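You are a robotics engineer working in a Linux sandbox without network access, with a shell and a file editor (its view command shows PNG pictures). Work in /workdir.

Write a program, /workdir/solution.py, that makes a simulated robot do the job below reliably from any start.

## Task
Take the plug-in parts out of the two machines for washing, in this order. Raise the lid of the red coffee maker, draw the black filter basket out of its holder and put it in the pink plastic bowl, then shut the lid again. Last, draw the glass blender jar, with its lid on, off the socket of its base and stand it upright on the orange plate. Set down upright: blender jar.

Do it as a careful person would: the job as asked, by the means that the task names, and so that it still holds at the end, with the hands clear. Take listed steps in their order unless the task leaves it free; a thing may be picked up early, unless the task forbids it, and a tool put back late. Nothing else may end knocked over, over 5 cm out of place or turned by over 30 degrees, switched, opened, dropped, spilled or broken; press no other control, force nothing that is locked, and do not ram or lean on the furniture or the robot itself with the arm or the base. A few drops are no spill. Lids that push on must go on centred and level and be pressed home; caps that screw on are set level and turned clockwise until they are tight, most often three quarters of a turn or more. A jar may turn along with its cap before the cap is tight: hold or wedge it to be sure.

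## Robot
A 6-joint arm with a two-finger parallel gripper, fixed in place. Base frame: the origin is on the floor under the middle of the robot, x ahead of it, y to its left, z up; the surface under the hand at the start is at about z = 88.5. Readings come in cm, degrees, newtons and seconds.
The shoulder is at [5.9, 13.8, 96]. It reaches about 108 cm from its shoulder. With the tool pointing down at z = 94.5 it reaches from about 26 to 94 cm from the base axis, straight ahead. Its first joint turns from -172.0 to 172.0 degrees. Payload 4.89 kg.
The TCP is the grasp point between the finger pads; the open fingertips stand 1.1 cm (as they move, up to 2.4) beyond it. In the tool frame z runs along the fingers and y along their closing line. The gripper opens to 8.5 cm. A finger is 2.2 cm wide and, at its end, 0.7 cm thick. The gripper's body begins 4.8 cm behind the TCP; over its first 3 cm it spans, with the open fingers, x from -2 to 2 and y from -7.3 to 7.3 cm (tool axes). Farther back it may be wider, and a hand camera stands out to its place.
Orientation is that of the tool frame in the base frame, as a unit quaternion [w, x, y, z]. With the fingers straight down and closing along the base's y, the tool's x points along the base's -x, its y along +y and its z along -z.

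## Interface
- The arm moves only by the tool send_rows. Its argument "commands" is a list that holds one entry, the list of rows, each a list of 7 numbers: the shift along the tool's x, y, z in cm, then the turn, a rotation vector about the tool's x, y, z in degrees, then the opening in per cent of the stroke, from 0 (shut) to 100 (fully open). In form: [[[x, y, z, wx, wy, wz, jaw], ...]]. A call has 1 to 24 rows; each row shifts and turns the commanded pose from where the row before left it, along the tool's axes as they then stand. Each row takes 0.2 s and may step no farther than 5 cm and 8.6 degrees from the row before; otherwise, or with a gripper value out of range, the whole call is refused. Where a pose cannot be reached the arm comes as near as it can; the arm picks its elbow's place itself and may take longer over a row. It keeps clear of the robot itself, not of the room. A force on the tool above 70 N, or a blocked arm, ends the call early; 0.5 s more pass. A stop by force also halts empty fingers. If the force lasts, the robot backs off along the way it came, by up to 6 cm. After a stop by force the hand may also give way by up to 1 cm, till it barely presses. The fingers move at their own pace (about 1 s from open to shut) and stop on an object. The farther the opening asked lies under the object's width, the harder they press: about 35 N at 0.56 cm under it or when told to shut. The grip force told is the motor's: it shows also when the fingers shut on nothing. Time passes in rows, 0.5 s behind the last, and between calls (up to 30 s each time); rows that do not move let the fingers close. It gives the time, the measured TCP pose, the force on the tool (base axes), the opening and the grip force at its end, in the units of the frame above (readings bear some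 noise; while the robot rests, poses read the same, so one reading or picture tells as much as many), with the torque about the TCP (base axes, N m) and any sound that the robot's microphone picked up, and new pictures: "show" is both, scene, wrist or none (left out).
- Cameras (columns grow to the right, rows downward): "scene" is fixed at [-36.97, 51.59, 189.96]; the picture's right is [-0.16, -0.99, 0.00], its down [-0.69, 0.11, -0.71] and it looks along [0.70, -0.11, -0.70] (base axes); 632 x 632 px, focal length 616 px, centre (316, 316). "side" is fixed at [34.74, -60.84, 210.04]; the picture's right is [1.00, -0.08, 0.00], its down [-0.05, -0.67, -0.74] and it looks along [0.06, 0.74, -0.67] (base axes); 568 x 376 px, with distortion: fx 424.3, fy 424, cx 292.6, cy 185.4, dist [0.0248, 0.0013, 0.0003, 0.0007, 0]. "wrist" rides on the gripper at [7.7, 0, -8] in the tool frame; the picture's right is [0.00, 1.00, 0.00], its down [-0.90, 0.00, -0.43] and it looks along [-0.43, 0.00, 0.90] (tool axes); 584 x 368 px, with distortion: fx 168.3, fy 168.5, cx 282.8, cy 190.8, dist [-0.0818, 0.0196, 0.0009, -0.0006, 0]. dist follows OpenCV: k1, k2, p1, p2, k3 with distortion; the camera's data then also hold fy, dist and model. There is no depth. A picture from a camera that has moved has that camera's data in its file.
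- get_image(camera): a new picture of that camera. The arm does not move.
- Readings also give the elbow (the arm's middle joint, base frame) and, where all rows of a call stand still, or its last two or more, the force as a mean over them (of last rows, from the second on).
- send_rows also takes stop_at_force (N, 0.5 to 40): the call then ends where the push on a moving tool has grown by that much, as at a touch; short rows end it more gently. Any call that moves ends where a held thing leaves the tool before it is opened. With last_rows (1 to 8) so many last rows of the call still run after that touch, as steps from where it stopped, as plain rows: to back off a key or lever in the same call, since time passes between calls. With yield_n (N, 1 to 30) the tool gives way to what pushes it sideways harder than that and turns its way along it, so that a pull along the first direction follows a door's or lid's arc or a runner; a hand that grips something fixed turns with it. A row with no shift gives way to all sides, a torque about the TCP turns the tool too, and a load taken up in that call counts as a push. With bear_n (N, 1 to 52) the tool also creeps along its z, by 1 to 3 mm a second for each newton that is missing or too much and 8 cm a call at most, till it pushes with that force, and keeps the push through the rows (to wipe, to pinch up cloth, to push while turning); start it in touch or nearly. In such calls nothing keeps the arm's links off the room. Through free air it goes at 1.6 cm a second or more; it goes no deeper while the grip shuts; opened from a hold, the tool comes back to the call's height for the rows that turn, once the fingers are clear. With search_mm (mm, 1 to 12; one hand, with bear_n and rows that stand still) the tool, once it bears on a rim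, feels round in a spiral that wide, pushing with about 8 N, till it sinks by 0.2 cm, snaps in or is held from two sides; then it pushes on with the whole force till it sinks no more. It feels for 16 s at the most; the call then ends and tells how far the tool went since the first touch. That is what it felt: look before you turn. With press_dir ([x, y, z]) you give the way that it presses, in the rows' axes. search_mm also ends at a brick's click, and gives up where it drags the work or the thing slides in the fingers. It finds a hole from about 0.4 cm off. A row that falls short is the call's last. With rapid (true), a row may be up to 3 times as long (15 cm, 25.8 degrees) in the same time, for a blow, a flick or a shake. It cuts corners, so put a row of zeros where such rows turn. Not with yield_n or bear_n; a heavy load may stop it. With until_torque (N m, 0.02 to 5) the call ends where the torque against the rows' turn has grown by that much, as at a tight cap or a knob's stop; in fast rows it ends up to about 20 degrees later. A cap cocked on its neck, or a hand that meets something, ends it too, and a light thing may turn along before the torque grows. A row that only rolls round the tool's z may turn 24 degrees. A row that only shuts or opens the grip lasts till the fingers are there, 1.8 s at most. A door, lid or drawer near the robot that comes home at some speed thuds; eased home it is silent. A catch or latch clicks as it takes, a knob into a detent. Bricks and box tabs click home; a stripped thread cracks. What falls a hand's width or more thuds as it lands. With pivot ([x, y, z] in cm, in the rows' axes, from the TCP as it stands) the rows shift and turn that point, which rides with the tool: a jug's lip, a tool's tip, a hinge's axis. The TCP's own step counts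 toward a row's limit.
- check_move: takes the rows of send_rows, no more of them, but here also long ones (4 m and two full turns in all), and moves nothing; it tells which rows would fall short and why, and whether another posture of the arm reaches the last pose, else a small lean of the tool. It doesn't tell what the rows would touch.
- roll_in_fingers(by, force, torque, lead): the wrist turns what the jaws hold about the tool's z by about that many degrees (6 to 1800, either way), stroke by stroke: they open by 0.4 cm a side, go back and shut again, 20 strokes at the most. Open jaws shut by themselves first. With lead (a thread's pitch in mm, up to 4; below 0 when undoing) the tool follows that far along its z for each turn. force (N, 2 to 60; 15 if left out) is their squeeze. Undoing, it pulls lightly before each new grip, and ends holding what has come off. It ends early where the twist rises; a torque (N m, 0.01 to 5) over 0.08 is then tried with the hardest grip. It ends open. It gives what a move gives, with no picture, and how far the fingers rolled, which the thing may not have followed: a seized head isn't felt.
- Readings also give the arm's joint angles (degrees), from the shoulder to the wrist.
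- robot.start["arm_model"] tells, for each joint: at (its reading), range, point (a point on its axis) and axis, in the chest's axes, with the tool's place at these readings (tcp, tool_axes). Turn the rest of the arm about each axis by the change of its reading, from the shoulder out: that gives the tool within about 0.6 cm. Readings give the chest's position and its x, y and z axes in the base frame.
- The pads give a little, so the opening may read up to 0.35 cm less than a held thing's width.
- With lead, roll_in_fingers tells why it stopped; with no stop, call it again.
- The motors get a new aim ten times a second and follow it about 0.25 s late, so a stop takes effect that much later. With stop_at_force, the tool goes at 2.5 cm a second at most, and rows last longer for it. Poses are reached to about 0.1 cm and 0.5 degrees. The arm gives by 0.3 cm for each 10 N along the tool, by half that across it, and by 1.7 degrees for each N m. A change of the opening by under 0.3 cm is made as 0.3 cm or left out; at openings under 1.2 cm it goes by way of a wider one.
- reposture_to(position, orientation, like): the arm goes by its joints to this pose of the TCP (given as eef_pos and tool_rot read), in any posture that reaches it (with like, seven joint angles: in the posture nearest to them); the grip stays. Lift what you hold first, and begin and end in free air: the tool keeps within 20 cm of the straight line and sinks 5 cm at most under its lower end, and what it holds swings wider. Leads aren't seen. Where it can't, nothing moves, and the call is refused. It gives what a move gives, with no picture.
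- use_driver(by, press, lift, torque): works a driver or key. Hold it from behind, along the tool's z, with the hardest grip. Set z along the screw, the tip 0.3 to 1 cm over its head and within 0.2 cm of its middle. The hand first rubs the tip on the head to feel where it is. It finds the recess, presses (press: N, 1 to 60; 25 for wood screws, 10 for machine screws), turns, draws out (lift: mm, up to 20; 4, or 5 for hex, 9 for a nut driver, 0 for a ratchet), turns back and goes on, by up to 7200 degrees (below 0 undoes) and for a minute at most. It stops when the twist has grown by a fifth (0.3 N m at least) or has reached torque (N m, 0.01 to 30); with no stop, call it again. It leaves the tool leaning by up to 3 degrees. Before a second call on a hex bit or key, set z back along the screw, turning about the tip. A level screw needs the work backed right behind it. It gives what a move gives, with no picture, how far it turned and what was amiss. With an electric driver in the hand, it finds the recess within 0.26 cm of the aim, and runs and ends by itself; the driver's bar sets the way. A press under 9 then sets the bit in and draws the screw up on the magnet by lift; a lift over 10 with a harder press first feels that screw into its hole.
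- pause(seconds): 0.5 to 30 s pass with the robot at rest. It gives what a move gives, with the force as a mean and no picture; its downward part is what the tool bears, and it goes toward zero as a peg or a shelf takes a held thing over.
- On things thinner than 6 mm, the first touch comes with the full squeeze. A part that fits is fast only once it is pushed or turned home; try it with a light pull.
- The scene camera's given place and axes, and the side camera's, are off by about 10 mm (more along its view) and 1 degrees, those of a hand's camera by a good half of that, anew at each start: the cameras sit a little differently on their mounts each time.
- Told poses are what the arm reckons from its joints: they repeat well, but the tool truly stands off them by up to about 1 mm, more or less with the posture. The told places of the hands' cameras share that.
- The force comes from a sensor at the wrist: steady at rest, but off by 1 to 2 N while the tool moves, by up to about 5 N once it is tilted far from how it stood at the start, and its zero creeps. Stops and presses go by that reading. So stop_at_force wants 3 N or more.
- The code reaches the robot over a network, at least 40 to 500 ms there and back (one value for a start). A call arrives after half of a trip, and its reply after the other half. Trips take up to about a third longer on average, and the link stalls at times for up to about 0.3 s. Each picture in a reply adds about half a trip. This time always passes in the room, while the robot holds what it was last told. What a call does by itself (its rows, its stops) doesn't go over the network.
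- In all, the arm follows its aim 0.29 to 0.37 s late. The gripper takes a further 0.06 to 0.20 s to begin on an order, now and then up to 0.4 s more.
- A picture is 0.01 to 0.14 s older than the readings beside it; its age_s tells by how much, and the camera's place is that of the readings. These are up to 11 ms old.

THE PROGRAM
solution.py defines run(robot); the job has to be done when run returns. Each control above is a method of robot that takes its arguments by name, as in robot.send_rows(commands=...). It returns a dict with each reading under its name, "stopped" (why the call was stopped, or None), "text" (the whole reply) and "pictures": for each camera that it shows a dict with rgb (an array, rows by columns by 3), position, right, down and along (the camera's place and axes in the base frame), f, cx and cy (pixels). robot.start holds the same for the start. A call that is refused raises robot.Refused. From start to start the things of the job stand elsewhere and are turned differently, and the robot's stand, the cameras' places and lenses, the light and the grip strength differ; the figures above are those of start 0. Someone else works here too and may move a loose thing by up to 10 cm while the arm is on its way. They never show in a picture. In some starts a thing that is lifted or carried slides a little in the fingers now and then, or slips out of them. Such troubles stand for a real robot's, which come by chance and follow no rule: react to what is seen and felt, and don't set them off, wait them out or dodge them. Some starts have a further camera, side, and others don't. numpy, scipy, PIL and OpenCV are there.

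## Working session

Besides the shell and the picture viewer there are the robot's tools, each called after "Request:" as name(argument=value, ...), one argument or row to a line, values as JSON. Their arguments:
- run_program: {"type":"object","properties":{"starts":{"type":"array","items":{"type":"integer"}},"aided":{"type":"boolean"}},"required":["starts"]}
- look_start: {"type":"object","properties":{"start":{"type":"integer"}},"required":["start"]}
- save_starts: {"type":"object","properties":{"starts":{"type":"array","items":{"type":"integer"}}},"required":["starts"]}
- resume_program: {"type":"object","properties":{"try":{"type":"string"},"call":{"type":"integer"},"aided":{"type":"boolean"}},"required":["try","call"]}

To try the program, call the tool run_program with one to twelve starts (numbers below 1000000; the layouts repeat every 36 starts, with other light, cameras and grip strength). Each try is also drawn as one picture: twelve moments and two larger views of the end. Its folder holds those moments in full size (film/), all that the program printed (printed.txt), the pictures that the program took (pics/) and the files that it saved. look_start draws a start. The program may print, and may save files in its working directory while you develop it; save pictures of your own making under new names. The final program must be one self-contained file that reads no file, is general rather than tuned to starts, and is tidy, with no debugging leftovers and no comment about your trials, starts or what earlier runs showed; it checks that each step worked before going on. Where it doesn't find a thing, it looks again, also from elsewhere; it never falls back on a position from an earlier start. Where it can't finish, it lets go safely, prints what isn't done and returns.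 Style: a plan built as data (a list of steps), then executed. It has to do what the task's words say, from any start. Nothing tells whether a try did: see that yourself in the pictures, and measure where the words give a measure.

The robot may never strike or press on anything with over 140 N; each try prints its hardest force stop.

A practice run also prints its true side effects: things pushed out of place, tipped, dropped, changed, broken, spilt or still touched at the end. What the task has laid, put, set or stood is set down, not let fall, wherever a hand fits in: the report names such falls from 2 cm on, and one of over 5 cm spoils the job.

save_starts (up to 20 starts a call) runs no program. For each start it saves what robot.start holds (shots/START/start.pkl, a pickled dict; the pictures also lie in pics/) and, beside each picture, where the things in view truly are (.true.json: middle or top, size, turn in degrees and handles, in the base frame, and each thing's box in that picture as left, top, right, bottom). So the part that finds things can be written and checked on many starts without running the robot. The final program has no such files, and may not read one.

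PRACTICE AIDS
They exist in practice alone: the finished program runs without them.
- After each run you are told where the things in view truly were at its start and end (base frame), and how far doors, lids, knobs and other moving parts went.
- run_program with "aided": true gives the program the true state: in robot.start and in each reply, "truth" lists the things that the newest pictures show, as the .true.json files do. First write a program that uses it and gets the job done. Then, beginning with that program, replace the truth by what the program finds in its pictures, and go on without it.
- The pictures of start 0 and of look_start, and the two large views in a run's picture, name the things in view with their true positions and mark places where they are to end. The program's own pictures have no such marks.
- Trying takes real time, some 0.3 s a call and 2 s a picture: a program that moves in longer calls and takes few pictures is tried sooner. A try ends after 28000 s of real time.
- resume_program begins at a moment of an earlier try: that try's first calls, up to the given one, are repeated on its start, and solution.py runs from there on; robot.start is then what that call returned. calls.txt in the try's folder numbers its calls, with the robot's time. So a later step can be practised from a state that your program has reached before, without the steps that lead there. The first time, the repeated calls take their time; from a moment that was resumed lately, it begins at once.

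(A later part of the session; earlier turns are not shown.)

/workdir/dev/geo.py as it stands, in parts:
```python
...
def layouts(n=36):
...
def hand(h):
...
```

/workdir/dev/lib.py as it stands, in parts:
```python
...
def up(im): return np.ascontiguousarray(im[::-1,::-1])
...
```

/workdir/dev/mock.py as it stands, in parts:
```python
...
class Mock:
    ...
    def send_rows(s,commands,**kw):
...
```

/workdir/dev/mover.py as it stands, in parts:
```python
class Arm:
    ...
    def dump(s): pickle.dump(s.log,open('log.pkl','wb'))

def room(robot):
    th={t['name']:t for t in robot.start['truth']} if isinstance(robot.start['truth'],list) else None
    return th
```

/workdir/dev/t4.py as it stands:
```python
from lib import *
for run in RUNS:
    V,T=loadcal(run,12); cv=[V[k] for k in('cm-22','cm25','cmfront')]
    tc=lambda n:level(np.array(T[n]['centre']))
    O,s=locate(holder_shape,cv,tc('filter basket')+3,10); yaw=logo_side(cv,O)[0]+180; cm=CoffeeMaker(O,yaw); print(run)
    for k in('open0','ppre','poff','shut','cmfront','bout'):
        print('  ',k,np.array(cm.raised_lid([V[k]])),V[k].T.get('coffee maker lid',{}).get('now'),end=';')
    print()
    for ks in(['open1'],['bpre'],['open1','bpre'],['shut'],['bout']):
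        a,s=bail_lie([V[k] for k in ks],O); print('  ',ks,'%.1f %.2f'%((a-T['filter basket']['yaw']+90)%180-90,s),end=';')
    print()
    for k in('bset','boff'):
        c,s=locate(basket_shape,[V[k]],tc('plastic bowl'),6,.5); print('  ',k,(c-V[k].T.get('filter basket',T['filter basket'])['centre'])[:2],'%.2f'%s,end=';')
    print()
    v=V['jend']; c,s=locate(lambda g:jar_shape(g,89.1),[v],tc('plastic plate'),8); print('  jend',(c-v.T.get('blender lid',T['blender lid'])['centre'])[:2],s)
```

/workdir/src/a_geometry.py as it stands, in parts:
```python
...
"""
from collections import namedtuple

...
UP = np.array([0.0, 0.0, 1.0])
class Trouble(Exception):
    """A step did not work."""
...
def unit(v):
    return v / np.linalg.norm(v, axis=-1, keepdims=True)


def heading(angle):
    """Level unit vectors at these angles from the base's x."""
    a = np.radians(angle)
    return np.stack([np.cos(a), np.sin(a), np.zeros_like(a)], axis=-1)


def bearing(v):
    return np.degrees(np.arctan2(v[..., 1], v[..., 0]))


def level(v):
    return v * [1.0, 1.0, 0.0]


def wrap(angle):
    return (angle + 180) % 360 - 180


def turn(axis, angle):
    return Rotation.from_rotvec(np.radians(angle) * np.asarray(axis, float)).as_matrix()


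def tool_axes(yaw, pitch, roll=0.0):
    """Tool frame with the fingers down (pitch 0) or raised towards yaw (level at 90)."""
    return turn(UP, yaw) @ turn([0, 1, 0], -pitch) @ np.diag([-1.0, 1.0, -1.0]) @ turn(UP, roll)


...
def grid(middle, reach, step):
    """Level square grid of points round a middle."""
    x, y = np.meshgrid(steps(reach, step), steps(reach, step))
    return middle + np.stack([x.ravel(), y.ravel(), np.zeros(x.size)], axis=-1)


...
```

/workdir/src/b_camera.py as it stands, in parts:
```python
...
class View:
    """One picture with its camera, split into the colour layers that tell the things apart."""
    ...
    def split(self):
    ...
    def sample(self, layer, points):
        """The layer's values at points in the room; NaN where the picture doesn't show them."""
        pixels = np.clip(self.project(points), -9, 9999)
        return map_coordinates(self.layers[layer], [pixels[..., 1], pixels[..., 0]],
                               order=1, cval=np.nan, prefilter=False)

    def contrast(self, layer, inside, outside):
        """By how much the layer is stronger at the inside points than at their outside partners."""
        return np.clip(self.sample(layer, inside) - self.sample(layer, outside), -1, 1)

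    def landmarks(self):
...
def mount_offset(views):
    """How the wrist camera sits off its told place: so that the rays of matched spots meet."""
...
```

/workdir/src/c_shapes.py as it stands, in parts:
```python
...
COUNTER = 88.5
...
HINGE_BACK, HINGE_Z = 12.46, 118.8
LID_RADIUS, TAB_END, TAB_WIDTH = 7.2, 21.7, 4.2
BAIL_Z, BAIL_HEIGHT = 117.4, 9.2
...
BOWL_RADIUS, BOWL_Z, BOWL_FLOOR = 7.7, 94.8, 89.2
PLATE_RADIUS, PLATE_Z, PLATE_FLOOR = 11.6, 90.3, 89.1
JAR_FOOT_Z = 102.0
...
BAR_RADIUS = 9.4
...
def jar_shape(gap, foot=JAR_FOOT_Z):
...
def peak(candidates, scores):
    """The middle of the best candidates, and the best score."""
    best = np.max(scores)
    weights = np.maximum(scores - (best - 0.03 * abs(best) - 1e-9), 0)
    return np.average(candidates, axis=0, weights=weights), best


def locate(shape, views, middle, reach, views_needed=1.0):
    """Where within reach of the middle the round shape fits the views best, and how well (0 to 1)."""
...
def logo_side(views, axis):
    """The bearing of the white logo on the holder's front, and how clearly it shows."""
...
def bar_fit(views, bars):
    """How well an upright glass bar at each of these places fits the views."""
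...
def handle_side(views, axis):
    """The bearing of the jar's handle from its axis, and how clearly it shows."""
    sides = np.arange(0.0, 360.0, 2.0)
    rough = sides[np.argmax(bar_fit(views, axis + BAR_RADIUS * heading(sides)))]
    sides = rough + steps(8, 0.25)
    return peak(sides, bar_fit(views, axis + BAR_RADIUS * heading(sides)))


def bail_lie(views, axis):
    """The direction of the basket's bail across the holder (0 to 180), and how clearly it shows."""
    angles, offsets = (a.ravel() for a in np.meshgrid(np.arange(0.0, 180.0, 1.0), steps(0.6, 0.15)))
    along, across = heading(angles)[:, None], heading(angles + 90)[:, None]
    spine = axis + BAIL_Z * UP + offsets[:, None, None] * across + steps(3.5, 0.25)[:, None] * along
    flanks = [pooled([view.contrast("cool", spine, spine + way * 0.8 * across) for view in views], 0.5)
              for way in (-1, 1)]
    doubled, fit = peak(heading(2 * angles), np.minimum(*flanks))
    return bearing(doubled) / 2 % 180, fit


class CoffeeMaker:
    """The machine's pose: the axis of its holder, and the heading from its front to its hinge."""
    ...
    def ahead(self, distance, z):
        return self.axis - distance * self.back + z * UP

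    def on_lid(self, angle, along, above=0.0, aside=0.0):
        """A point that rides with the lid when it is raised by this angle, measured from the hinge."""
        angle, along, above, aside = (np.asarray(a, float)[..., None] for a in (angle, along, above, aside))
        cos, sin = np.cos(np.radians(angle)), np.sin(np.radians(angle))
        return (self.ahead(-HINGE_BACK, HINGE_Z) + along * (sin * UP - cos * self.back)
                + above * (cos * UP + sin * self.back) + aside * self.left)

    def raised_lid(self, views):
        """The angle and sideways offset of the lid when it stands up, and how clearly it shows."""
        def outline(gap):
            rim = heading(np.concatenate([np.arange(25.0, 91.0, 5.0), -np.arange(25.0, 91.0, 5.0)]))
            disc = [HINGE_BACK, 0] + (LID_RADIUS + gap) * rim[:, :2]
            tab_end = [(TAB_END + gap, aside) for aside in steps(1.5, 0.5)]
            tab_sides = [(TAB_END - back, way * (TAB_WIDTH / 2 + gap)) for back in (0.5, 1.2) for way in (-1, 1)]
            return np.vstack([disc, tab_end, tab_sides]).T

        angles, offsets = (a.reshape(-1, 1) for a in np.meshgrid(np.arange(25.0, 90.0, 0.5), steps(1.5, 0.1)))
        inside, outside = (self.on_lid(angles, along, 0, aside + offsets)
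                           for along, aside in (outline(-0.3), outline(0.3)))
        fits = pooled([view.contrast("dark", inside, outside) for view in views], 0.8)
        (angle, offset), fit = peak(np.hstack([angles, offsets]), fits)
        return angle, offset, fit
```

View /workdir/dev/m1.png

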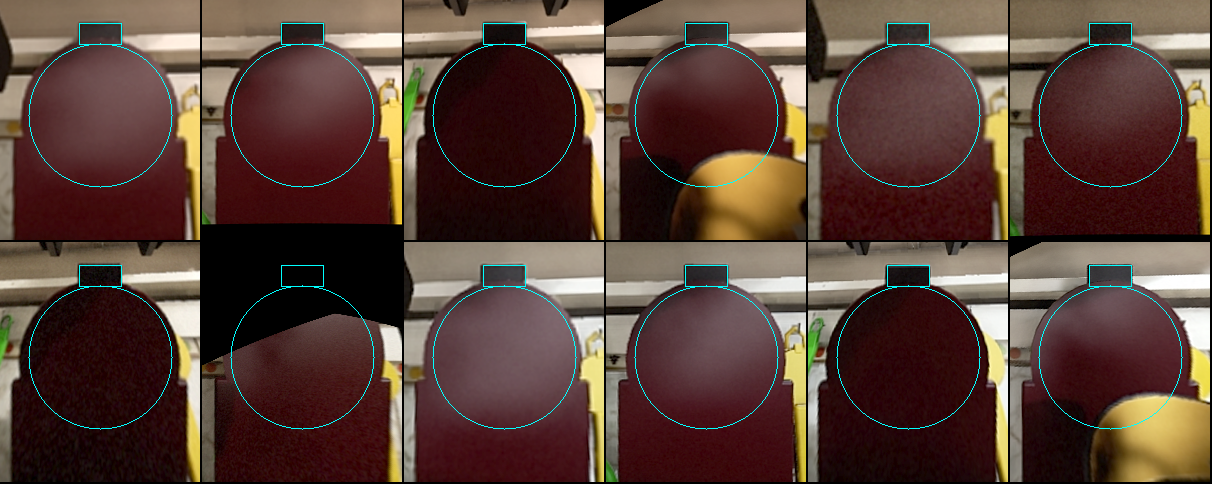

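```bash
cd /workdir/src; python - <<'EOF'
s=open('b_camera.py').read()
s=s.replace('''    def contrast(self, layer, inside, outside):
        """By how much the layer is stronger at the inside points than at their outside partners."""
        return np.clip(self.sample(layer, inside) - self.sample(layer, outside), -1, 1)
''','''    def contrast(self, layer, inside, outside, full=1.0):
        """By how much the layer is stronger at the inside points than at their partners outside."""
        return np.clip((self.sample(layer, inside) - self.sample(layer, outside)) / full, -1, 1)
''')
open('b_camera.py','w').write(s)
s=open('c_shapes.py').read()
s=s.replace('LID_RADIUS, TAB_END, TAB_WIDTH = 7.2,','LID_RADIUS, TAB_END, TAB_WIDTH = 7.9,')
s=s.replace('''view.contrast("cool", spine, spine + way * 0.8 * across) for view in views], 0.5)''','''view.contrast("cool", spine, spine + way * 0.8 * across, 7) for view in views], 0.5)''')
s=s.replace('''view.contrast("dark", inside, outside) for view in views], 0.8)''','''view.contrast("dark", inside, outside, 1.5) for view in views], 0.8)''')
s=s.replace("(TAB_END - back, way * (TAB_WIDTH / 2 + gap)) for back in (0.5, 1.2)","(TAB_END - back, way * (TAB_WIDTH / 2 + gap)) for back in (0.4, 0.9)")
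open('c_shapes.py','w').write(s)
EOF
cat > d_arm.py <<'EOF'
# ---------------------------------------------------------------- the arm

Pose = namedtuple("Pose", "place axes")
JOINTS = [0, 1, 3, 4, 5, 6]
FINGERTIP, FINGER_HALF_WIDTH = 2.4, 1.1


class Slipped(Trouble):
    """What was held has left the fingers."""


def with_tip(point, axes, tip):
    """The pose that brings this point of the tool (tool axes) to a point of the room."""
    return Pose(point - axes @ np.asarray(tip, float), axes)


def between(start, end, share):
    swing = Rotation.from_matrix(start.axes.T @ end.axes).as_rotvec()
    return Pose(start.place + share * (end.place - start.place),
                start.axes @ Rotation.from_rotvec(share * swing).as_matrix())


def apart(start, end):
    return (np.linalg.norm(end.place - start.place),
            np.degrees(Rotation.from_matrix(start.axes.T @ end.axes).magnitude()))


class Linkage:
    """The arm's geometry, to tell beforehand how comfortably it reaches a pose."""

    def __init__(self, start):
        model = start["arm_model"]
        chest, chest_axes = np.array(start["chest position"]), np.array(start["chest axes"]).T
        self.zero = np.array(model["at"])[JOINTS]
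        self.low, self.high = np.array(model["range"])[JOINTS].T
        self.points = np.array(model["point"])[JOINTS] @ chest_axes.T + chest
        self.directions = unit(np.array(model["axis"])[JOINTS]) @ chest_axes.T
        tool = Rotation.from_matrix(chest_axes @ np.array(model["tool_axes"]).T).as_matrix()
        self.tool = Pose(chest_axes @ np.array(model["tcp"]) + chest, tool)
        self.foot = level(self.points[0])

    def forward(self, joints):
        """The tool's pose, and how it changes with each joint."""
        axes, shift, points, directions = np.eye(3), np.zeros(3), [], []
        for point, direction, angle in zip(self.points, self.directions, joints - self.zero):
            points.append(axes @ point + shift)
            directions.append(axes @ direction)
            swing = cv2.Rodrigues(direction * np.radians(angle))[0]
            axes, shift = axes @ swing, shift + axes @ (point - swing @ point)
        pose = Pose(axes @ self.tool.place + shift, axes @ self.tool.axes)
        return pose, np.vstack([np.cross(directions, pose.place - points).T, 30 * np.array(directions).T])

    def solve(self, goal, joints):
        for _ in range(40):
            pose, slope = self.forward(joints)
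            miss = np.concatenate([goal.place - pose.place, 30 * cv2.Rodrigues(goal.axes @ pose.axes.T)[0].ravel()])
            if np.linalg.norm(miss) < 0.05:
                return joints
            change = np.degrees(np.linalg.solve(slope.T @ slope + 0.5 * np.eye(6), slope.T @ miss))
            joints = np.clip(joints + change * min(1, 20 / np.abs(change).max()), self.low, self.high)
        return None

    def strain(self, joints, poses):
        """How far into the margins of its joints the arm gets on straight ways through the poses."""
        worst, start = 0.0, self.forward(joints)[0]
        for end in poses:
            for share in np.linspace(0.2, 1, 5):
                joints = self.solve(between(start, end, share), joints)
                if joints is None:
                    return np.inf
                _, shoulder, elbow, _, wrist, roll = joints
                over = [(-18 - shoulder) / 2, elbow - 138, 28 - elbow, abs(wrist - 90) - 50, abs(roll) - 150]
                worst = max(worst, np.sum(np.maximum(over, 0)))
            start = end
        return worst


class Arm:
    """Straight moves, the grip and the wrist camera."""

    def __init__(self, robot):
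        self.robot, self.linkage = robot, Linkage(robot.start)
        self.jaw, self.mount, self.views = 100.0, np.zeros(6), []
        self.read(robot.start)

    def read(self, reply):
        w, x, y, z = reply["tool_rot"]
        self.pose = Pose(np.array(reply["eef_pos"], float), Rotation.from_quat([x, y, z, w]).as_matrix())
        self.joints = np.array(reply["joint angles"], float)[JOINTS]
        self.force = np.array(reply.get("mean force") or reply["wrist_force"], float)
        self.moment, self.width = np.array(reply["moment"], float), reply["width"]

    def shifted(self, shift):
        return Pose(self.pose.place + shift, self.pose.axes)

    def strain(self, *poses):
        return self.linkage.strain(self.joints, poses)

    def send(self, rows, **options):
        reply = self.robot.send_rows(commands=[[[*map(float, row), float(self.jaw)] for row in rows]], **options)
        self.read(reply)
        if "left the tool" in (reply["stopped"] or ""):
            raise Slipped("what was held has left the fingers")
        return reply

    def move(self, *poses, step=4.0, feel=None, jaw=None):
        """Go straight through the poses, step cm a row. With feel, stop at a touch of that force and tell so."""
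        if jaw is not None:
            self.jaw = jaw
        rows, here = [], self.pose
        for goal in poses:
            distance, angle = apart(here, goal)
            count = int(np.ceil(max(distance / step, angle / min(7.0, 2.5 * step), 1e-3)))
            way = [between(here, goal, i / count) for i in range(count + 1)]
            rows += [np.concatenate([a.axes.T @ (b.place - a.place),
                                     Rotation.from_matrix(a.axes.T @ b.axes).as_rotvec(degrees=True)])
                     for a, b in zip(way, way[1:])]
            here = goal
        for first in range(0, len(rows), 24):
            stopped = self.send(rows[first:first + 24], **({"stop_at_force": feel} if feel else {}))["stopped"]
            if stopped and feel and "force" in stopped:
                return True
            if stopped:
                raise Trouble(f"the arm was {stopped}")
        distance, angle = apart(self.pose, here)
        if distance > 2 or angle > 5:
            raise Trouble("the arm fell short of its goal")
        return False

    def grip(self, jaw):
        """Set the opening in per cent; gives the width at which the fingers came to rest."""
        self.jaw = jaw
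        self.send([np.zeros(6)])
        return self.width

    def weigh(self):
        """Stand still for a steady reading; gives the upward force on the tool."""
        self.send([np.zeros(6)] * 3)
        return self.force[2]

    def look(self, *poses, jaw=None, step=4.0):
        """The wrist camera's view, after going through the poses."""
        if poses:
            self.move(*poses, jaw=jaw, step=step)
        view = View(self.send([np.zeros(6)], show="wrist")["pictures"]["wrist"])
        view.shift(self.mount)
        if self.jaw == 100:
            self.views.append(view)
        return view

    def calibrate(self):
        self.mount = mount_offset(self.views[-20:])
        for view in self.views:
            view.shift(self.mount)


EOF
cat > e_steps.py <<'EOF'
# ---------------------------------------------------------------- finding the things

Target = namedtuple("Target", "name shape good_fit")
HOLDER = Target("coffee maker", holder_shape, 0.45)
BLENDER = Target("blender", blender_shape, 0.45)
BOWL = Target("bowl", bowl_shape, 0.4)
PLATE = Target("plate", plate_shape, 0.4)


class Job:
    """The arm, and what is known about the things so far."""

    def __init__(self, robot):
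        self.arm = Arm(robot)
        self.places = {}
        self.machine = None
        self.lid_home = False
        self.carrying = False

    def bearing_of(self, place):
        return float(bearing(place - self.arm.linkage.foot))

    def near_base(self, azimuth, radius, z, pitch, roll=0.0):
        """A pose close to the robot, with the tool raised outwards."""
        return Pose(self.arm.linkage.foot + radius * heading(azimuth) + z * UP, tool_axes(azimuth, pitch, roll))

    def swing_to(self, azimuth, radius, z, pitch, roll=0.0):
        """Poses that lead round the robot to one close to it."""
        start = self.bearing_of(self.arm.pose.place)
        count = int(abs(azimuth - start) // 45)
        on_the_way = np.linspace(start, azimuth, count + 2)[1:-1]
        return ([self.near_base(a, 48, 123, 38) for a in on_the_way]
                + [self.near_base(azimuth, radius, z, pitch, roll)])

    def spot(self, target, views, near, reach, views_needed=1.0):
        """Note where the views show the target; tells whether they do."""
        place, fit = locate(target.shape, views, near, reach, views_needed)
        if fit >= target.good_fit:
            self.places[target] = place
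        return fit >= target.good_fit

    def find(self, target, lookouts, views_needed=0.4):
        """Look for the target round its last place, from one lookout after the other."""
        for pose in lookouts:
            if self.arm.strain(pose) < 15:
                if self.spot(target, [self.arm.look(pose, step=2.5)], self.places[target], 14, views_needed):
                    return self.places[target]
        raise Trouble(f"the {target.name} is not to be seen")


def facing(place, yaw, distance, z, pitch):
    """A pose at a distance from a place, with the tool raised towards it."""
    return Pose(place - distance * heading(yaw) + z * UP, tool_axes(yaw, pitch))


def survey(job):
    """Sweep the counter with the wrist camera, and more widely for what is still missing."""
    arm = job.arm
    arm.move(Pose(level(arm.pose.place) + 120 * UP, arm.pose.axes), jaw=100)
    here = job.bearing_of(arm.pose.place)
    arm.move(job.near_base(here, 48, 122, 35))
    way = 1 if here < 0 else -1
    sweeps = [[(-40 * way, 133, 64, 0), (0, 133, 64, 0), (40 * way, 133, 64, 0),
               (25 * way, 120, 20, 35), (-25 * way, 120, 20, -35)],
              [(-60 * way, 120, 22, 0), (-20 * way, 129, 55, 0), (20 * way, 129, 55, 0), (60 * way, 120, 22, 0)],
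              [(70 * way, 133, 64, 0), (0, 120, 10, 0), (-70 * way, 133, 64, 0)]]
    for sweep in sweeps:
        for azimuth, z, pitch, roll in sweep:
            arm.look(*job.swing_to(azimuth, 52 if pitch > 45 else 44, z, pitch, roll))
        arm.calibrate()
        for target, views_needed in ((HOLDER, 1.5), (BLENDER, 1.5), (BOWL, 0.7), (PLATE, 0.7)):
            job.spot(target, arm.views, arm.linkage.foot + 30 * heading(0), 90, views_needed)
        if all_found(job):
            return


def all_found(job):
    return all(target in job.places for target in (HOLDER, BLENDER, BOWL, PLATE))


# ---------------------------------------------------------------- the coffee maker's lid

def measure_coffee_maker(job):
    """Look at the machine from both sides and from its front, for its axis and its heading."""
    arm, views = job.arm, []
    arm.move(*job.swing_to(job.bearing_of(job.places[HOLDER]), 50, 125, 45), jaw=100)
    for aside in (-22, 25, 0):
        rough = job.places[HOLDER]
        views.append(arm.look(facing(rough, job.bearing_of(rough) + aside, 22, 129.5, 54)))
        job.spot(HOLDER, views + arm.views[:-len(views)] * (len(views) < 2), rough, 16)
    arm.calibrate()
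    if not job.spot(HOLDER, views, job.places[HOLDER], 6):
        raise Trouble("the coffee maker is not to be seen")
    side, fit = logo_side(views, job.places[HOLDER])
    if fit < 0.4:
        raise Trouble("the coffee maker's front is not to be seen")
    views.append(arm.look(front_lookout(CoffeeMaker(job.places[HOLDER], side + 180))))
    job.spot(HOLDER, views, job.places[HOLDER], 2)
    job.machine = CoffeeMaker(job.places[HOLDER], logo_side(views, job.places[HOLDER])[0] + 180)


def front_lookout(machine):
    return Pose(machine.ahead(14, 126), tool_axes(machine.yaw - 5, 62))


def see_lid(job):
    """The angle and sideways offset of the lid; the angle is None if the lid does not stand up."""
    machine = job.machine
    view = job.arm.look(Pose(machine.ahead(12, 136), tool_axes(machine.yaw - 3, 82)), jaw=100)
    angle, offset, fit = machine.raised_lid([view])
    return (angle, offset) if fit > 0.25 else (None, 0.0)


def raise_lid(job):
    """Put the shut fingertips under the lid's tab and push it up along its arc."""
    arm, machine = job.arm, job.machine
    axes = tool_axes(machine.yaw - 8, 80)

    def under(angle, along):
        return with_tip(machine.on_lid(angle, along, -0.3), axes, [-FINGER_HALF_WIDTH, 0, FINGERTIP])

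    arm.move(front_lookout(machine), under(-1, 25), jaw=0)
    arm.move(under(-1, 20.7), step=1, feel=6)
    arc = [under(angle, np.interp(angle, [5, 14], [20.7, 19.3])) for angle in np.linspace(2, 79, 21)]
    arm.move(*arc, step=2, feel=10)
    arm.move(arm.shifted(-4 * machine.back))


def lid_is_up(job):
    angle, _ = see_lid(job)
    return angle is not None and angle > 70


def pull_lid_forward(job, angle, offset):
    """Pinch the tab by its sides and draw the lid half way down, where the fingers get behind it."""
    arm, machine = job.arm, job.machine
    axes = tool_axes(machine.yaw, 85)

    def at_tab(angle, short=1.1):
        return with_tip(machine.on_lid(angle, 21.0, 0, offset), axes, [0, 0, short])

    arm.move(at_tab(angle, 8), jaw=85)
    arm.move(at_tab(angle), step=1.5, feel=6)
    arm.grip(49)
    with suppress(Slipped):
        arm.move(*map(at_tab, np.linspace(angle, 45, 10)[1:]), step=1.5, feel=15)
    arm.grip(85)
    arm.move(arm.shifted(-5 * machine.back))


def shut_lid(job):
    """Bring the lid down along its arc with the shut fingertips and press it home."""
    arm, machine = job.arm, job.machine
    arm.move(Pose(machine.ahead(20, 128), tool_axes(machine.yaw - 10, 55)), jaw=100)
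    angle, offset = see_lid(job)
    if angle is not None and angle > 48:
        pull_lid_forward(job, angle, offset)
        if (see_lid(job)[0] or 0) > 50:
            raise Trouble("the lid did not come forward")
    axes, tip = tool_axes(machine.yaw - 5, 78), np.array([FINGER_HALF_WIDTH, 0, FINGERTIP])

    def over(angle, along=20.0):
        return with_tip(machine.on_lid(angle, along, 0.4), axes, tip)

    arm.move(over(44, 27), jaw=0)
    arm.move(over(54, 24), over(54), feel=8, step=2)
    arm.move(*map(over, np.linspace(50, 6, 12)), step=2, feel=8)
    touched = arm.move(over(-3), step=0.4, feel=5)
    job.lid_home = touched and (arm.pose.place + arm.pose.axes @ tip)[2] < HINGE_Z + 1.2
    arm.move(arm.shifted(3 * UP), front_lookout(machine))


def lid_is_shut(job):
    return job.lid_home and see_lid(job)[0] is None


# ---------------------------------------------------------------- the filter basket

BAIL_IN_FINGERS = [0, 0, 1.0]


def across_bail(machine, bail, pitch):
    """Tool axes that lean away from the raised lid and close across the bail, the camera left or in front."""
    fingers = tool_axes(machine.yaw, pitch)[:, 2]
    closing = unit(np.cross(fingers, heading(bail)))
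    if np.cross(closing, fingers) @ heading(machine.yaw + 125) < 0:
        closing = -closing
    return np.column_stack([np.cross(closing, fingers), closing, fingers])


def draw_basket(job):
    """Take the basket by its bail and draw it out of the holder, clear of the raised lid."""
    arm, machine = job.arm, job.machine
    view = arm.look(Pose(machine.ahead(10, 131), tool_axes(machine.yaw, 58)),
                    Pose(machine.ahead(0, 124.5), tool_axes(machine.yaw, 40)), jaw=100)
    bail, fit = bail_lie([view], machine.axis)
    if fit < 0.25:
        arm.move(Pose(machine.ahead(12, 131), tool_axes(machine.yaw, 58)))
        raise Trouble("the basket's bail is not to be seen in the holder")

    def at_bail(pitch, rise=0.0, ahead=0.0):
        return with_tip(machine.ahead(ahead, BAIL_Z + rise), across_bail(machine, bail, pitch), BAIL_IN_FINGERS)

    arm.move(at_bail(42, 7, 2.5), at_bail(30, 3.5, 2), jaw=30)
    arm.move(at_bail(30), step=1, feel=6)
    job.carrying = True
    if not 0.3 < arm.grip(0) < 1.2:
        raise Slipped("the fingers missed the bail")
    arm.move(at_bail(30, 4), at_bail(38, 7, 1), at_bail(52, 11.8, 2.5), step=1.5, feel=10)
    arm.move(at_bail(52, 11.8, 17), step=2.5)
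    return across_bail(machine, bail, 30)


def lower_basket(job, axes):
    """Carry the basket over the bowl, wherever that now stands, and set it down in it."""
    arm = job.arm

    def over_bowl(height, aside=0.0):
        point = job.places[BOWL] + (BOWL_FLOOR + BAIL_HEIGHT + height) * UP
        return with_tip(point - aside * unit(level(axes[:, 0])), axes, BAIL_IN_FINGERS)

    def cost(swing):
        nonlocal axes
        axes = turn(UP, swing) @ upright
        return arm.strain(over_bowl(19, 8), over_bowl(0)) + abs(swing) / 10

    upright = axes
    axes = turn(UP, min(range(-100, 41, 20), key=cost)) @ upright
    job.find(BOWL, [over_bowl(19, aside) for aside in (8, 18, -4)])
    for _ in range(4):
        aim = job.places[BOWL]
        arm.move(over_bowl(14), step=2.5)
        if np.linalg.norm(job.find(BOWL, [over_bowl(8), over_bowl(14, 8), over_bowl(19, 18)]) - aim) > 2:
            continue
        arm.move(over_bowl(8), step=2)
        if not arm.move(over_bowl(2.5), step=1, feel=4):
            arm.move(over_bowl(-1.5), step=0.3, feel=3)
        if arm.pose.place[2] < over_bowl(2.5).place[2]:
            return
        arm.move(arm.shifted(8 * UP), step=2)
    raise Trouble("the basket does not go down into the bowl")


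def move_basket(job):
    arm = job.arm
    lower_basket(job, draw_basket(job))
    arm.grip(30)
    job.carrying = False
    arm.move(arm.shifted(-4 * arm.pose.axes[:, 2]), step=1, feel=4)


def basket_is_in_bowl(job):
    arm, axes = job.arm, job.arm.pose.axes
    above = job.places[BOWL] - 4 * unit(level(axes[:, 2])) - 5 * unit(level(axes[:, 0]))
    for z in (112, 120):
        view = arm.look(Pose(above + z * UP, axes))
        basket, fit = locate(basket_shape, [view], job.places[BOWL], 12, 0.6)
        inside = fit > 0.3 and job.spot(BOWL, [view], basket, 2, 0.4)
        if inside:
            break
    arm.move(Pose(above + 120 * UP, axes))
    return inside


# ---------------------------------------------------------------- the blender jar

GRIP_Z, JAR_LIFT = 119.0, 5.5
BAR_IN_FINGERS = [0, 0, 0.4]
JAR_GRIPS = [(56, 20), (60, 18), (64, 15), (68, 12)]
JAR_SAG = 5.0


def measure_jar(job):
    """Look at the blender from three sides; gives its views and the bearing of the jar's handle."""
    arm, views = job.arm, []
    arm.move(*job.swing_to(job.bearing_of(job.places[BLENDER]), 52, 130, 58), jaw=100)
    for aside in (28, 4, -20):
        rough = job.places[BLENDER]
        views.append(arm.look(facing(rough, job.bearing_of(rough) + aside, 20, 133, 64)))
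        job.spot(BLENDER, views, rough, 12)
    arm.calibrate()
    if not job.spot(BLENDER, views, job.places[BLENDER], 4):
        raise Trouble("the blender jar is not to be seen")
    handle, fit = handle_side(views, job.places[BLENDER])
    if fit < 0.25:
        raise Trouble("the jar's handle is not to be seen")
    return views, handle


def draw_jar(job):
    """Take the jar by the bar of its handle, one finger through it, and lift it off the socket.

    Gives the upward force on the empty tool's hanging load and the side on which the jar hangs.
    """
    arm = job.arm
    views, handle = measure_jar(job)
    axis = job.places[BLENDER]
    side = np.sign(wrap(handle - job.bearing_of(axis)))
    bar = axis + BAR_RADIUS * heading(handle)

    def at_bar(short=0.0, rise=0.0):
        return with_tip(bar + (GRIP_Z + rise) * UP, axes, np.add(BAR_IN_FINGERS, [0, 0, short]))

    for pitch, askew in JAR_GRIPS:
        axes = tool_axes(handle - side * (90 + askew), pitch)
        if arm.strain(at_bar(10), at_bar(0, 3)) < 1:
            break
    for short in (10, 5):
        views.append(arm.look(at_bar(short), jaw=36))
        bars = grid(bar, 1.0, 0.05)
        bar, fit = peak(bars, bar_fit(views, bars))
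    if bar_fit(views[-1:], bar[None])[0] < 0.15:
        arm.move(at_bar(12))
        raise Trouble("the jar's handle is not where it was")
    arm.move(at_bar(4))
    if arm.move(at_bar(), step=0.5, feel=5) and apart(arm.pose, at_bar())[0] > 1:
        arm.move(at_bar(12), step=1.5)
        raise Trouble("the fingers met the jar's handle")
    job.carrying = True
    if not 1.1 < arm.grip(0) < 2.3:
        raise Slipped("the fingers missed the jar's handle")
    arm.weigh()
    unloaded = arm.moment
    lift = next((rise for rise in (JAR_LIFT, 5.0, 4.5) if arm.strain(at_bar(0, rise)) < 15), 4.0)
    arm.move(at_bar(0, lift), step=0.5, feel=25)
    arm.weigh()
    if np.linalg.norm(level(arm.moment - unloaded)) < 0.3 or arm.pose.place[2] < at_bar(0, lift - 1).place[2]:
        raise Slipped("the jar did not come along")
    arm.move(arm.shifted(-18 * heading(handle - side * 90)), step=1.5)
    return Pose(axes.T @ (axis + JAR_FOOT_Z * UP - at_bar().place), axes)


def lower_jar(job, hold):
    """Carry the jar over the plate, wherever that now stands, and set it down on it."""
    arm = job.arm
    sag = turn(np.cross(UP, unit(level(hold.axes[:, 2]))), JAR_SAG)
    foot, upright = hold.axes.T @ sag @ hold.axes @ hold.place, sag.T @ hold.axes

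    def over_plate(height, swing, back=0.0):
        axes = turn(UP, swing) @ upright
        point = job.places[PLATE] + (PLATE_FLOOR + height) * UP - back * unit(level(axes[:, 2]))
        return with_tip(point, axes, foot)

    def best_swing():
        return min(range(-80, 41, 10), key=lambda swing: abs(swing) / 10 + arm.strain(
            over_plate(13, swing), over_plate(0, swing), over_plate(0, swing, 4)))

    swing = best_swing()
    arm.move(over_plate(14, swing), step=1.5)
    for _ in range(4):
        aim = job.places[PLATE]
        lookouts = [over_plate(6, swing), over_plate(10, swing, 12), over_plate(10, swing - 40, 6),
                    over_plate(10, swing + 40, 6), over_plate(14, swing, 22)]
        if np.linalg.norm(job.find(PLATE, lookouts, 0.3) - aim) < 2:
            break
        swing = best_swing()
    arm.move(over_plate(5.5, swing), step=1.5)
    hanging = arm.weigh()
    if not arm.move(over_plate(-2, swing), step=0.3, feel=5):
        raise Trouble("the jar did not meet the plate")
    for _ in range(12):
        if arm.weigh() - hanging > 7:
            break
        arm.move(arm.shifted(-0.15 * UP))


def leave_handle(job):
    """Open, and draw the inner finger out of the handle without lifting it."""
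    arm = job.arm
    for jaw in (19, 22, 38):
        arm.grip(jaw)
    job.carrying = False
    back = -unit(level(arm.pose.axes[:, 2]))
    arm.move(arm.shifted(-1.0 * UP), step=0.5, feel=6)
    out = arm.shifted(4.5 * back)
    for _ in range(4):
        if not arm.move(out, step=0.5, feel=4):
            return arm.move(arm.shifted(-5 * arm.pose.axes[:, 2]), step=1.5, feel=4)
        out = Pose(out.place - 0.7 * UP, out.axes)
        arm.move(arm.shifted(-0.7 * UP - 0.3 * back), step=0.5, feel=6)
    raise Trouble("the finger does not come out of the jar's handle")


def look_at_plate(job):
    """See the plate again with an empty hand."""
    azimuth = job.bearing_of(job.places[PLATE])
    job.arm.move(*job.swing_to(azimuth, 46, 121, 25), jaw=100)
    job.find(PLATE, [job.near_base(azimuth + aside, 42, 120, pitch) for aside, pitch in ((0, 12), (20, 25), (-20, 25))],
             0.6)


def move_jar(job):
    lower_jar(job, draw_jar(job))
    leave_handle(job)


def jar_is_on_plate(job):
    arm, plate = job.arm, job.places[PLATE]
    yaw = bearing(arm.pose.axes[:, 2])
    views = []
    for z, pitch in ((122, 56), (126, 48)):
        views.append(arm.look(Pose(level(arm.pose.place) + z * UP, tool_axes(yaw, pitch))))
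        jar, fit = locate(lambda gap: jar_shape(gap, PLATE_FLOOR), views, plate, 8)
        job.spot(PLATE, views, plate, 4, 0.4)
        if fit > 0.3 and np.linalg.norm(jar - job.places[PLATE]) < 5:
            return True
    return False


EOF
cat > f_plan.py <<'EOF'
# ---------------------------------------------------------------- the plan

Step = namedtuple("Step", "name act worked tries")

PLAN = [
    Step("find the machines, the bowl and the plate", survey, all_found, 1),
    Step("measure the coffee maker", measure_coffee_maker, lambda job: job.machine is not None, 2),
    Step("raise the coffee maker's lid", raise_lid, lid_is_up, 3),
    Step("put the filter basket in the bowl", move_basket, basket_is_in_bowl, 4),
    Step("shut the coffee maker's lid", shut_lid, lid_is_shut, 3),
    Step("find the plate again", look_at_plate, lambda job: True, 2),
    Step("stand the blender jar on the plate", move_jar, jar_is_on_plate, 3),
]


def let_go(job):
    """Set down what is still held, open and draw the fingers back."""
    arm = job.arm
    if not job.carrying:
        return
    with suppress(Trouble):
        if arm.width > 0.3:
            arm.move(Pose(level(arm.pose.place) + (COUNTER + 6) * UP, arm.pose.axes), step=0.5, feel=7)
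    job.carrying = False
    arm.grip(36)
    arm.move(arm.shifted(-6 * arm.pose.axes[:, 2]), step=1, feel=6)


def carry_out(job, step):
    for _ in range(step.tries):
        try:
            step.act(job)
            if step.worked(job):
                return True
            print(f"{step.name}: the check shows that it did not work")
        except (Trouble, job.arm.robot.Refused) as trouble:
            print(f"{step.name}: {trouble}")
            with suppress(Trouble, job.arm.robot.Refused):
                let_go(job)
    return False


def run(robot):
    job = Job(robot)
    for number, step in enumerate(PLAN):
        if not carry_out(job, step):
            print("Not done: " + "; ".join(left.name for left in PLAN[number:]))
            return
        print(f"Done: {step.name}")
EOF
sed -i 's/^from collections import namedtuple/from collections import namedtuple\nfrom contextlib import suppress/' a_geometry.py
cd ../dev; python t4.py | head -12
```

```text
007_start0
   open0 [31.   -1.5   0.22] 79.7;   ppre [80.83  0.06  0.77] 79.6;   poff [41.74  0.1   0.91] 42.9;   shut [25.    1.5   0.03] -0.0;   cmfront [25.    1.5   0.04] 8.8;   bout [80.8   0.17  0.48] 79.6;
   ['open1'] 1.2 0.65;   ['bpre'] -4.0 0.49;   ['open1', 'bpre'] 0.5 0.57;   ['shut'] -85.0 0.03;   ['bout'] 83.6 0.04;
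   bset [0.03 0.16] 0.67;   boff [-0.2   0.44] 0.68;
  jend [-10.     4.72] 0.09529453090259006
007_start9
   open0 [32.84 -1.42  0.2 ] 80.0;   ppre [79.99 -0.12  0.62] 79.9;   poff [40.99 -0.1   0.9 ] 42.8;   shut [25.    1.43  0.01] -0.0;   cmfront [25.    1.5   0.02] 8.8;   bout [80.56 -0.    0.41] 79.9;
   ['open1'] 1.4 0.75;   ['bpre'] -9.2 0.83;   ['open1', 'bpre'] -1.2 0.73;   ['shut'] -88.4 0.08;   ['bout'] 32.9 0.06;
   bset [0.22 0.13] 0.78;   boff [0.32 0.22] 0.85;
  jend [-0.73 -1.51] 0.439056002667972
007_start10
   open0 [25.16 -1.5   0.17] 79.7;   ppre [79.27 -0.38  0.72] 79.7;   poff [41.89  0.02  0.95] 43.0;   shut [26.    1.48  0.01] -0.0;   cmfront [25.    1.4   0.01] 8.8;   bout [31.55  0.89  0.19] 79.7;
```

```bash
cd /workdir/dev; cat > harness.py <<'EOF'


# ================================================================ practice harness
import pickle as _pickle, sys as _sys
_TRACE = []
def _where():
    f, names = _sys._getframe(2), []
    while f:
        n = f.f_code.co_name
        if n not in ('send', 'run', '_run', 'carry_out', '<lambda>', '<module>', 'wrapped', '<listcomp>') and f.f_globals is globals(): names.append(n if len(names) else n); last = f
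        f = f.f_back
    return '<'.join(names[:3])
def _fmt(x):
    if isinstance(x, (tuple, list)): return '(' + ' '.join(_fmt(y) for y in x) + ')'
    if isinstance(x, np.ndarray): return '[' + ' '.join('%.2f' % y for y in x.ravel()) + ']'
    return '%.2f' % x if isinstance(x, (float, np.floating)) else str(x)
def _wrap(fn, name):
    def wrapped(*a, **k):
        out = fn(*a, **k)
        _TRACE.append('      = %s %s %s' % (name, getattr(a[0], '__name__', ''), _fmt(out)))
        return out
    return wrapped
for _n in ('locate', 'logo_side', 'handle_side', 'bail_lie', 'mount_offset', 'peak_bar'):
    if _n in globals(): globals()[_n] = _wrap(globals()[_n], _n)
CoffeeMaker.raised_lid = _wrap(CoffeeMaker.raised_lid, 'lid')
class _Spy:
    def __init__(s, robot):
        s.robot, s.start, s.Refused, s.log, s.n, s.last = robot, robot.start, robot.Refused, [], 0, {}
        s.truth(robot.start)
    def truth(s, r):
        for t in r.get('truth') or []:
            key = {k: t[k] for k in ('centre', 'yaw', 'tilt', 'now') if k in t}
            if t['name'] in ('plastic bowl', 'plastic plate', 'filter basket', 'blender jar', 'blender base', 'coffee maker', 'coffee maker lid', 'blender lid') and s.last.get(t['name']) != key:
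                s.last[t['name']] = key; _TRACE.append('      TRUE %s %s' % (t['name'], ' '.join(str(v) for v in key.values())))
    def note(s, r, k):
        s.n += 1; w = _where(); q = np.array(r['joint angles'])[JOINTS].round().astype(int)
        heard = [l for l in r['text'].split('\n') if 'sound' in l or 'heard' in l]
        _TRACE.append('%d %.0fs %s p%s F%s M%s w%.2f q%s %s %s %s' % (s.n, r['t'], w, r['eef_pos'], r.get('mean force') or r['wrist_force'], r['moment'], r['width'], q.tolist(), 'feel%s' % k['stop_at_force'] if 'stop_at_force' in k else '', (r['stopped'] or '')[:60], ' '.join(heard)))
        if r.get('pictures'): s.log.append(dict(tag=str(s.n), where=w, r=dict(r))); s.truth(r)
        return r
    def send_rows(s, **k): return s.note(s.robot.send_rows(**k), k)
    def get_image(s, **k): return s.note(s.robot.get_image(**k), k)
    def __getattr__(s, n): return getattr(s.robot, n)
_run = run
def run(robot):
    spy = _Spy(robot)
    try: _run(spy)
    finally:
        open('trace.txt', 'w').write('\n'.join(_TRACE).replace(', ', ' ') + '\n'); _pickle.dump(spy.log, open('log.pkl', 'wb'))
EOF
cat > mock2.py <<'EOF'
import lib,sys,json,glob,pickle,io,contextlib,numpy as np
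from lib import *
from geo import layouts,hand
np.set_printoptions(precision=1,suppress=True,linewidth=170)
class FakeView:
    def __init__(s,*a): pass
    def shift(s,o): pass
class Mock:
    class Refused(Exception): pass
    def __init__(s,l,move=(0,0)):
        s.l=l; s.start=l['d']; s.k=Linkage(l['d']); s.q=s.k.zero.copy(); s.pose=s.k.tool; s.w=8.5; s.rec=[]; s.held=None; s.lid=8.8; s.down=0; s.n=0
        s.O=l['O']; s.J=l['W'](6.5,49,0); s.bar=s.J+9.4*heading(l['yaw']+108); s.cm=CoffeeMaker(s.O,l['yaw']+6); s.t=0
    def send_rows(s,commands,stop_at_force=None,show=None):
        stop=None; s.n+=1; f=sys._getframe(1); names=[]
        while f: names.append(f.f_code.co_name); f=f.f_back
        who=[n for n in names if n not in('send','move','look','grip','weigh','find','<listcomp>')][0]
        for r in commands[0]:
            assert np.linalg.norm(r[:3])<=5 and np.linalg.norm(r[3:6])<=8.6
            p=s.pose.place+s.pose.axes@r[:3]; R=s.pose.axes@Rotation.from_rotvec(r[3:6],degrees=True).as_matrix(); s.pose=Pose(p,R); s.t+=.2
            s.w=r[6]*.085
            if r[6]>0: s.held=None
            elif np.linalg.norm(p-s.O-118*UP)<1.5 and s.lid>70: s.held='b'
            elif np.linalg.norm(p-s.bar-119*UP)<1.5: s.held='j'; s.z0=getattr(s,'z0',p[2])
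            if s.held: s.w={'b':.57,'j':1.58}[s.held]
            if who=='raise_lid': s.lid=79.5
            if who=='pull_lid_forward': s.lid=43
            q=s.k.solve(s.pose,s.q); ok=q is not None
            dq=np.abs(q-s.q).max() if ok else 0; s.q=q if ok else s.q
            z=R[:,2]; top=max(p[2]-29.8*z[2]+3.9*np.hypot(*z[:2]),p[2]-24.2*z[2]+4)
            P=s.l['L'](hand(max(s.w/2,.0))@R.T+p); cyl=lambda x,y,r,h:np.hypot(np.maximum(np.hypot(P[:,0]-x,P[:,1]-y)-r,0),np.maximum(P[:,2]-h,0)).min()
            Q=(P-[-4.5,61.5,114.3])@turn(UP,38); mw=np.min(np.linalg.norm(np.c_[np.maximum(-Q[:,0],0),np.maximum(-Q[:,1],0),np.maximum(Q[:,2],0)],axis=1))
            s.rec.append((who,[ok,dq,*s.q,top,cyl(0,0,9,122.5 if s.lid>1 else 119.5),cyl(6.5,49,6.5,128.5),cyl(4,24.7,6,109),mw]))
            if stop_at_force and r[:3]@R[2]<0:
                if who=='shut_lid' and (p+R@[1.1,0,2.4])[2]<119.2: stop='force'; s.lid=0
                if s.held=='b' and p[2]<99.3: stop='force'
                if s.held=='j' and p[2]<107.4: stop='force'; s.down=1
            if stop: break
        x,y,z,w=Rotation.from_matrix(s.pose.axes).as_quat(); q=s.q
        return {'eef_pos':s.pose.place.tolist(),'tool_rot':[w,x,y,z],'wrist_force':[0,0,9*s.down],'moment':[.8*(s.held=='j' and s.pose.place[2]>s.z0+1),0,0],'width':s.w,'joint angles':[q[0],q[1],0,*q[2:]],'stopped':stop,'pictures':{'wrist':None}}
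def trial(l,shift=np.zeros(3)):
    m=Mock(l); tc=lambda n:level(np.array(l['th'][n]['centre']))+turn(UP,l['yaw'])@shift
    def locate(shape,views,mid,reach,need=1):
        n=shape.__name__
        return {'holder_shape':m.O,'blender_shape':m.J,'bowl_shape':tc('plastic bowl'),'basket_shape':tc('plastic bowl')}.get(n,tc('plastic plate')),.9
    lib.locate=locate; lib.View=FakeView; lib.mount_offset=lambda v:np.zeros(6); lib.logo_side=lambda v,a:(l['yaw']+186,1); lib.handle_side=lambda v,a:(l['yaw']+108,1)
    lib.bail_lie=lambda v,a:((l['yaw']+96)%180,1); lib.bar_fit=lambda v,b:1-np.linalg.norm(b-m.bar,axis=1)
    lib.CoffeeMaker.raised_lid=lambda s,v:(m.lid,0,1. if m.lid>25 else 0)
    out=io.StringIO()
    with contextlib.redirect_stdout(out): lib.run(m)
    return m,[x for x in out.getvalue().split('\n') if x and not x.startswith('Done')]
if __name__=='__main__':
    Ls=layouts(); A={}; sh=np.array([*map(float,sys.argv[1:3]),0.]) if len(sys.argv)>2 else np.zeros(3)
    for l in Ls:
        m,msg=trial(l,sh); bad=sorted({w for w,r in m.rec if not r[0]})
        if msg or bad: print(l['s'],bad,msg[:3])
        for w,r in m.rec: A.setdefault(w,[]).append(r+[l['s']])
    print('calls',m.n,'t',m.t); print('%22s'%'','dq, q1 q2 q3 q4 q5 q6 ranges, top, clear cm/blender/moka/microwave')
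    for w,r in A.items():
        r=np.array(r,float); print('%22s'%w,'%3.0f'%r[:,1].max(),' '.join('%4.0f..%-4.0f'%(r[:,i].min(),r[:,i].max()) for i in range(2,8)),'%.1f'%r[:,8].max(),r[:,9:13].min(0))
EOF
time python mock2.py
```

```text
calls 101 t 89.40000000000073
                       dq, q1 q2 q3 q4 q5 q6 ranges, top, clear cm/blender/moka/microwave
                survey  16  -79..19    -29..12     47..116    41..152    63..90    -75..17   173.4 [ 8.8 17.1 10.1 27.5]
  measure_coffee_maker  14 -105..41    -29..9      89..115   104..162    40..110   -61..16   150.2 [ 5.4 27.7 22.8 29.7]
             raise_lid  19  -98..27    -10..35     53..130   151..209    38..74    -33..-3   146.0 [ 0.  36.5 22.8 57.2]
               see_lid  13  -99..23    -17..25     70..112   143..187    34..69    -33..-4   147.5 [ 6.2 37.3 28.2 58. ]
           draw_basket  13  -98..26    -14..35     42..106   103..174    36..78    -37..71   151.3 [ 0.  34.4 19.2 53.3]
          lower_basket   9 -112..11    -35..16     73..137    71..155    46..80    -32..72   151.0 [ 7.7 32.2 18.5 40.1]
           move_basket   3 -112..-14   -34..12    105..137    84..155    60..80    -35..72   130.4 [11.9 32.2 17.7 40.1]
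     basket_is_in_bowl   7 -115..-18   -32..10     78..133    64..142    60..78    -34..69   147.8 [14.2 35.2 20.4 43. ]
              shut_lid  13 -114..23    -26..26     68..120    69..199    38..78    -37..58   150.3 [ 0.  37.5 23.4 49. ]
      pull_lid_forward   8  -94..24     -1..42     42..106   168..191    33..63    -10..-3   146.6 [ 3.9 36.7 27.9 58.4]
         look_at_plate  12  -95..57    -26..9      92..114    93..177    37..86    -33..-9   150.3 [12.1 27.5 24.3 29.4]
           measure_jar  11  -65..70    -26..24     65..114    97..160    34..109   -46..10   151.7 [18.2 13.3 20.9 20. ]
              draw_jar   8  -24..74      2..56     27..100   131..171   106..118     8..21   148.4 [39.6  0.  23.8  4.2]
             lower_jar   4  -23..89    -24..28     78..142   145..214   107..141     9..44   144.4 [22.6 11.9 20.9 12.5]
          leave_handle   5  -18..102   -20..29     97..144   142..216   109..149    11..66   126.6 [22.6 18.7 20.4 12. ]
       jar_is_on_plate  17   -5..102   -28..17     93..137   114..194   112..147    15..66   141.9 [31.6 27.5 27.3 18.8]
real	0m19.419s
user	0m19.274s
sys	0m0.304s
```

```bash
cd /workdir; sed -i 's/job.bearing_of(job.places\[BLENDER\]), 52, 130, 58)/job.bearing_of(job.places[BLENDER]), 52, 126, 58)/' src/e_steps.py; cat > dev/build.sh <<'EOF'
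#!/bin/bash
cd /workdir
if [ "$1" = final ]; then cat src/[a-z]_*.py > solution.py; else cat src/[a-z]_*.py dev/harness.py > solution.py; fi
python -c "import ast;ast.parse(open('solution.py').read())" && wc -l solution.py
EOF
chmod +x dev/build.sh; dev/build.sh
```

```text
1034 solution.py
```

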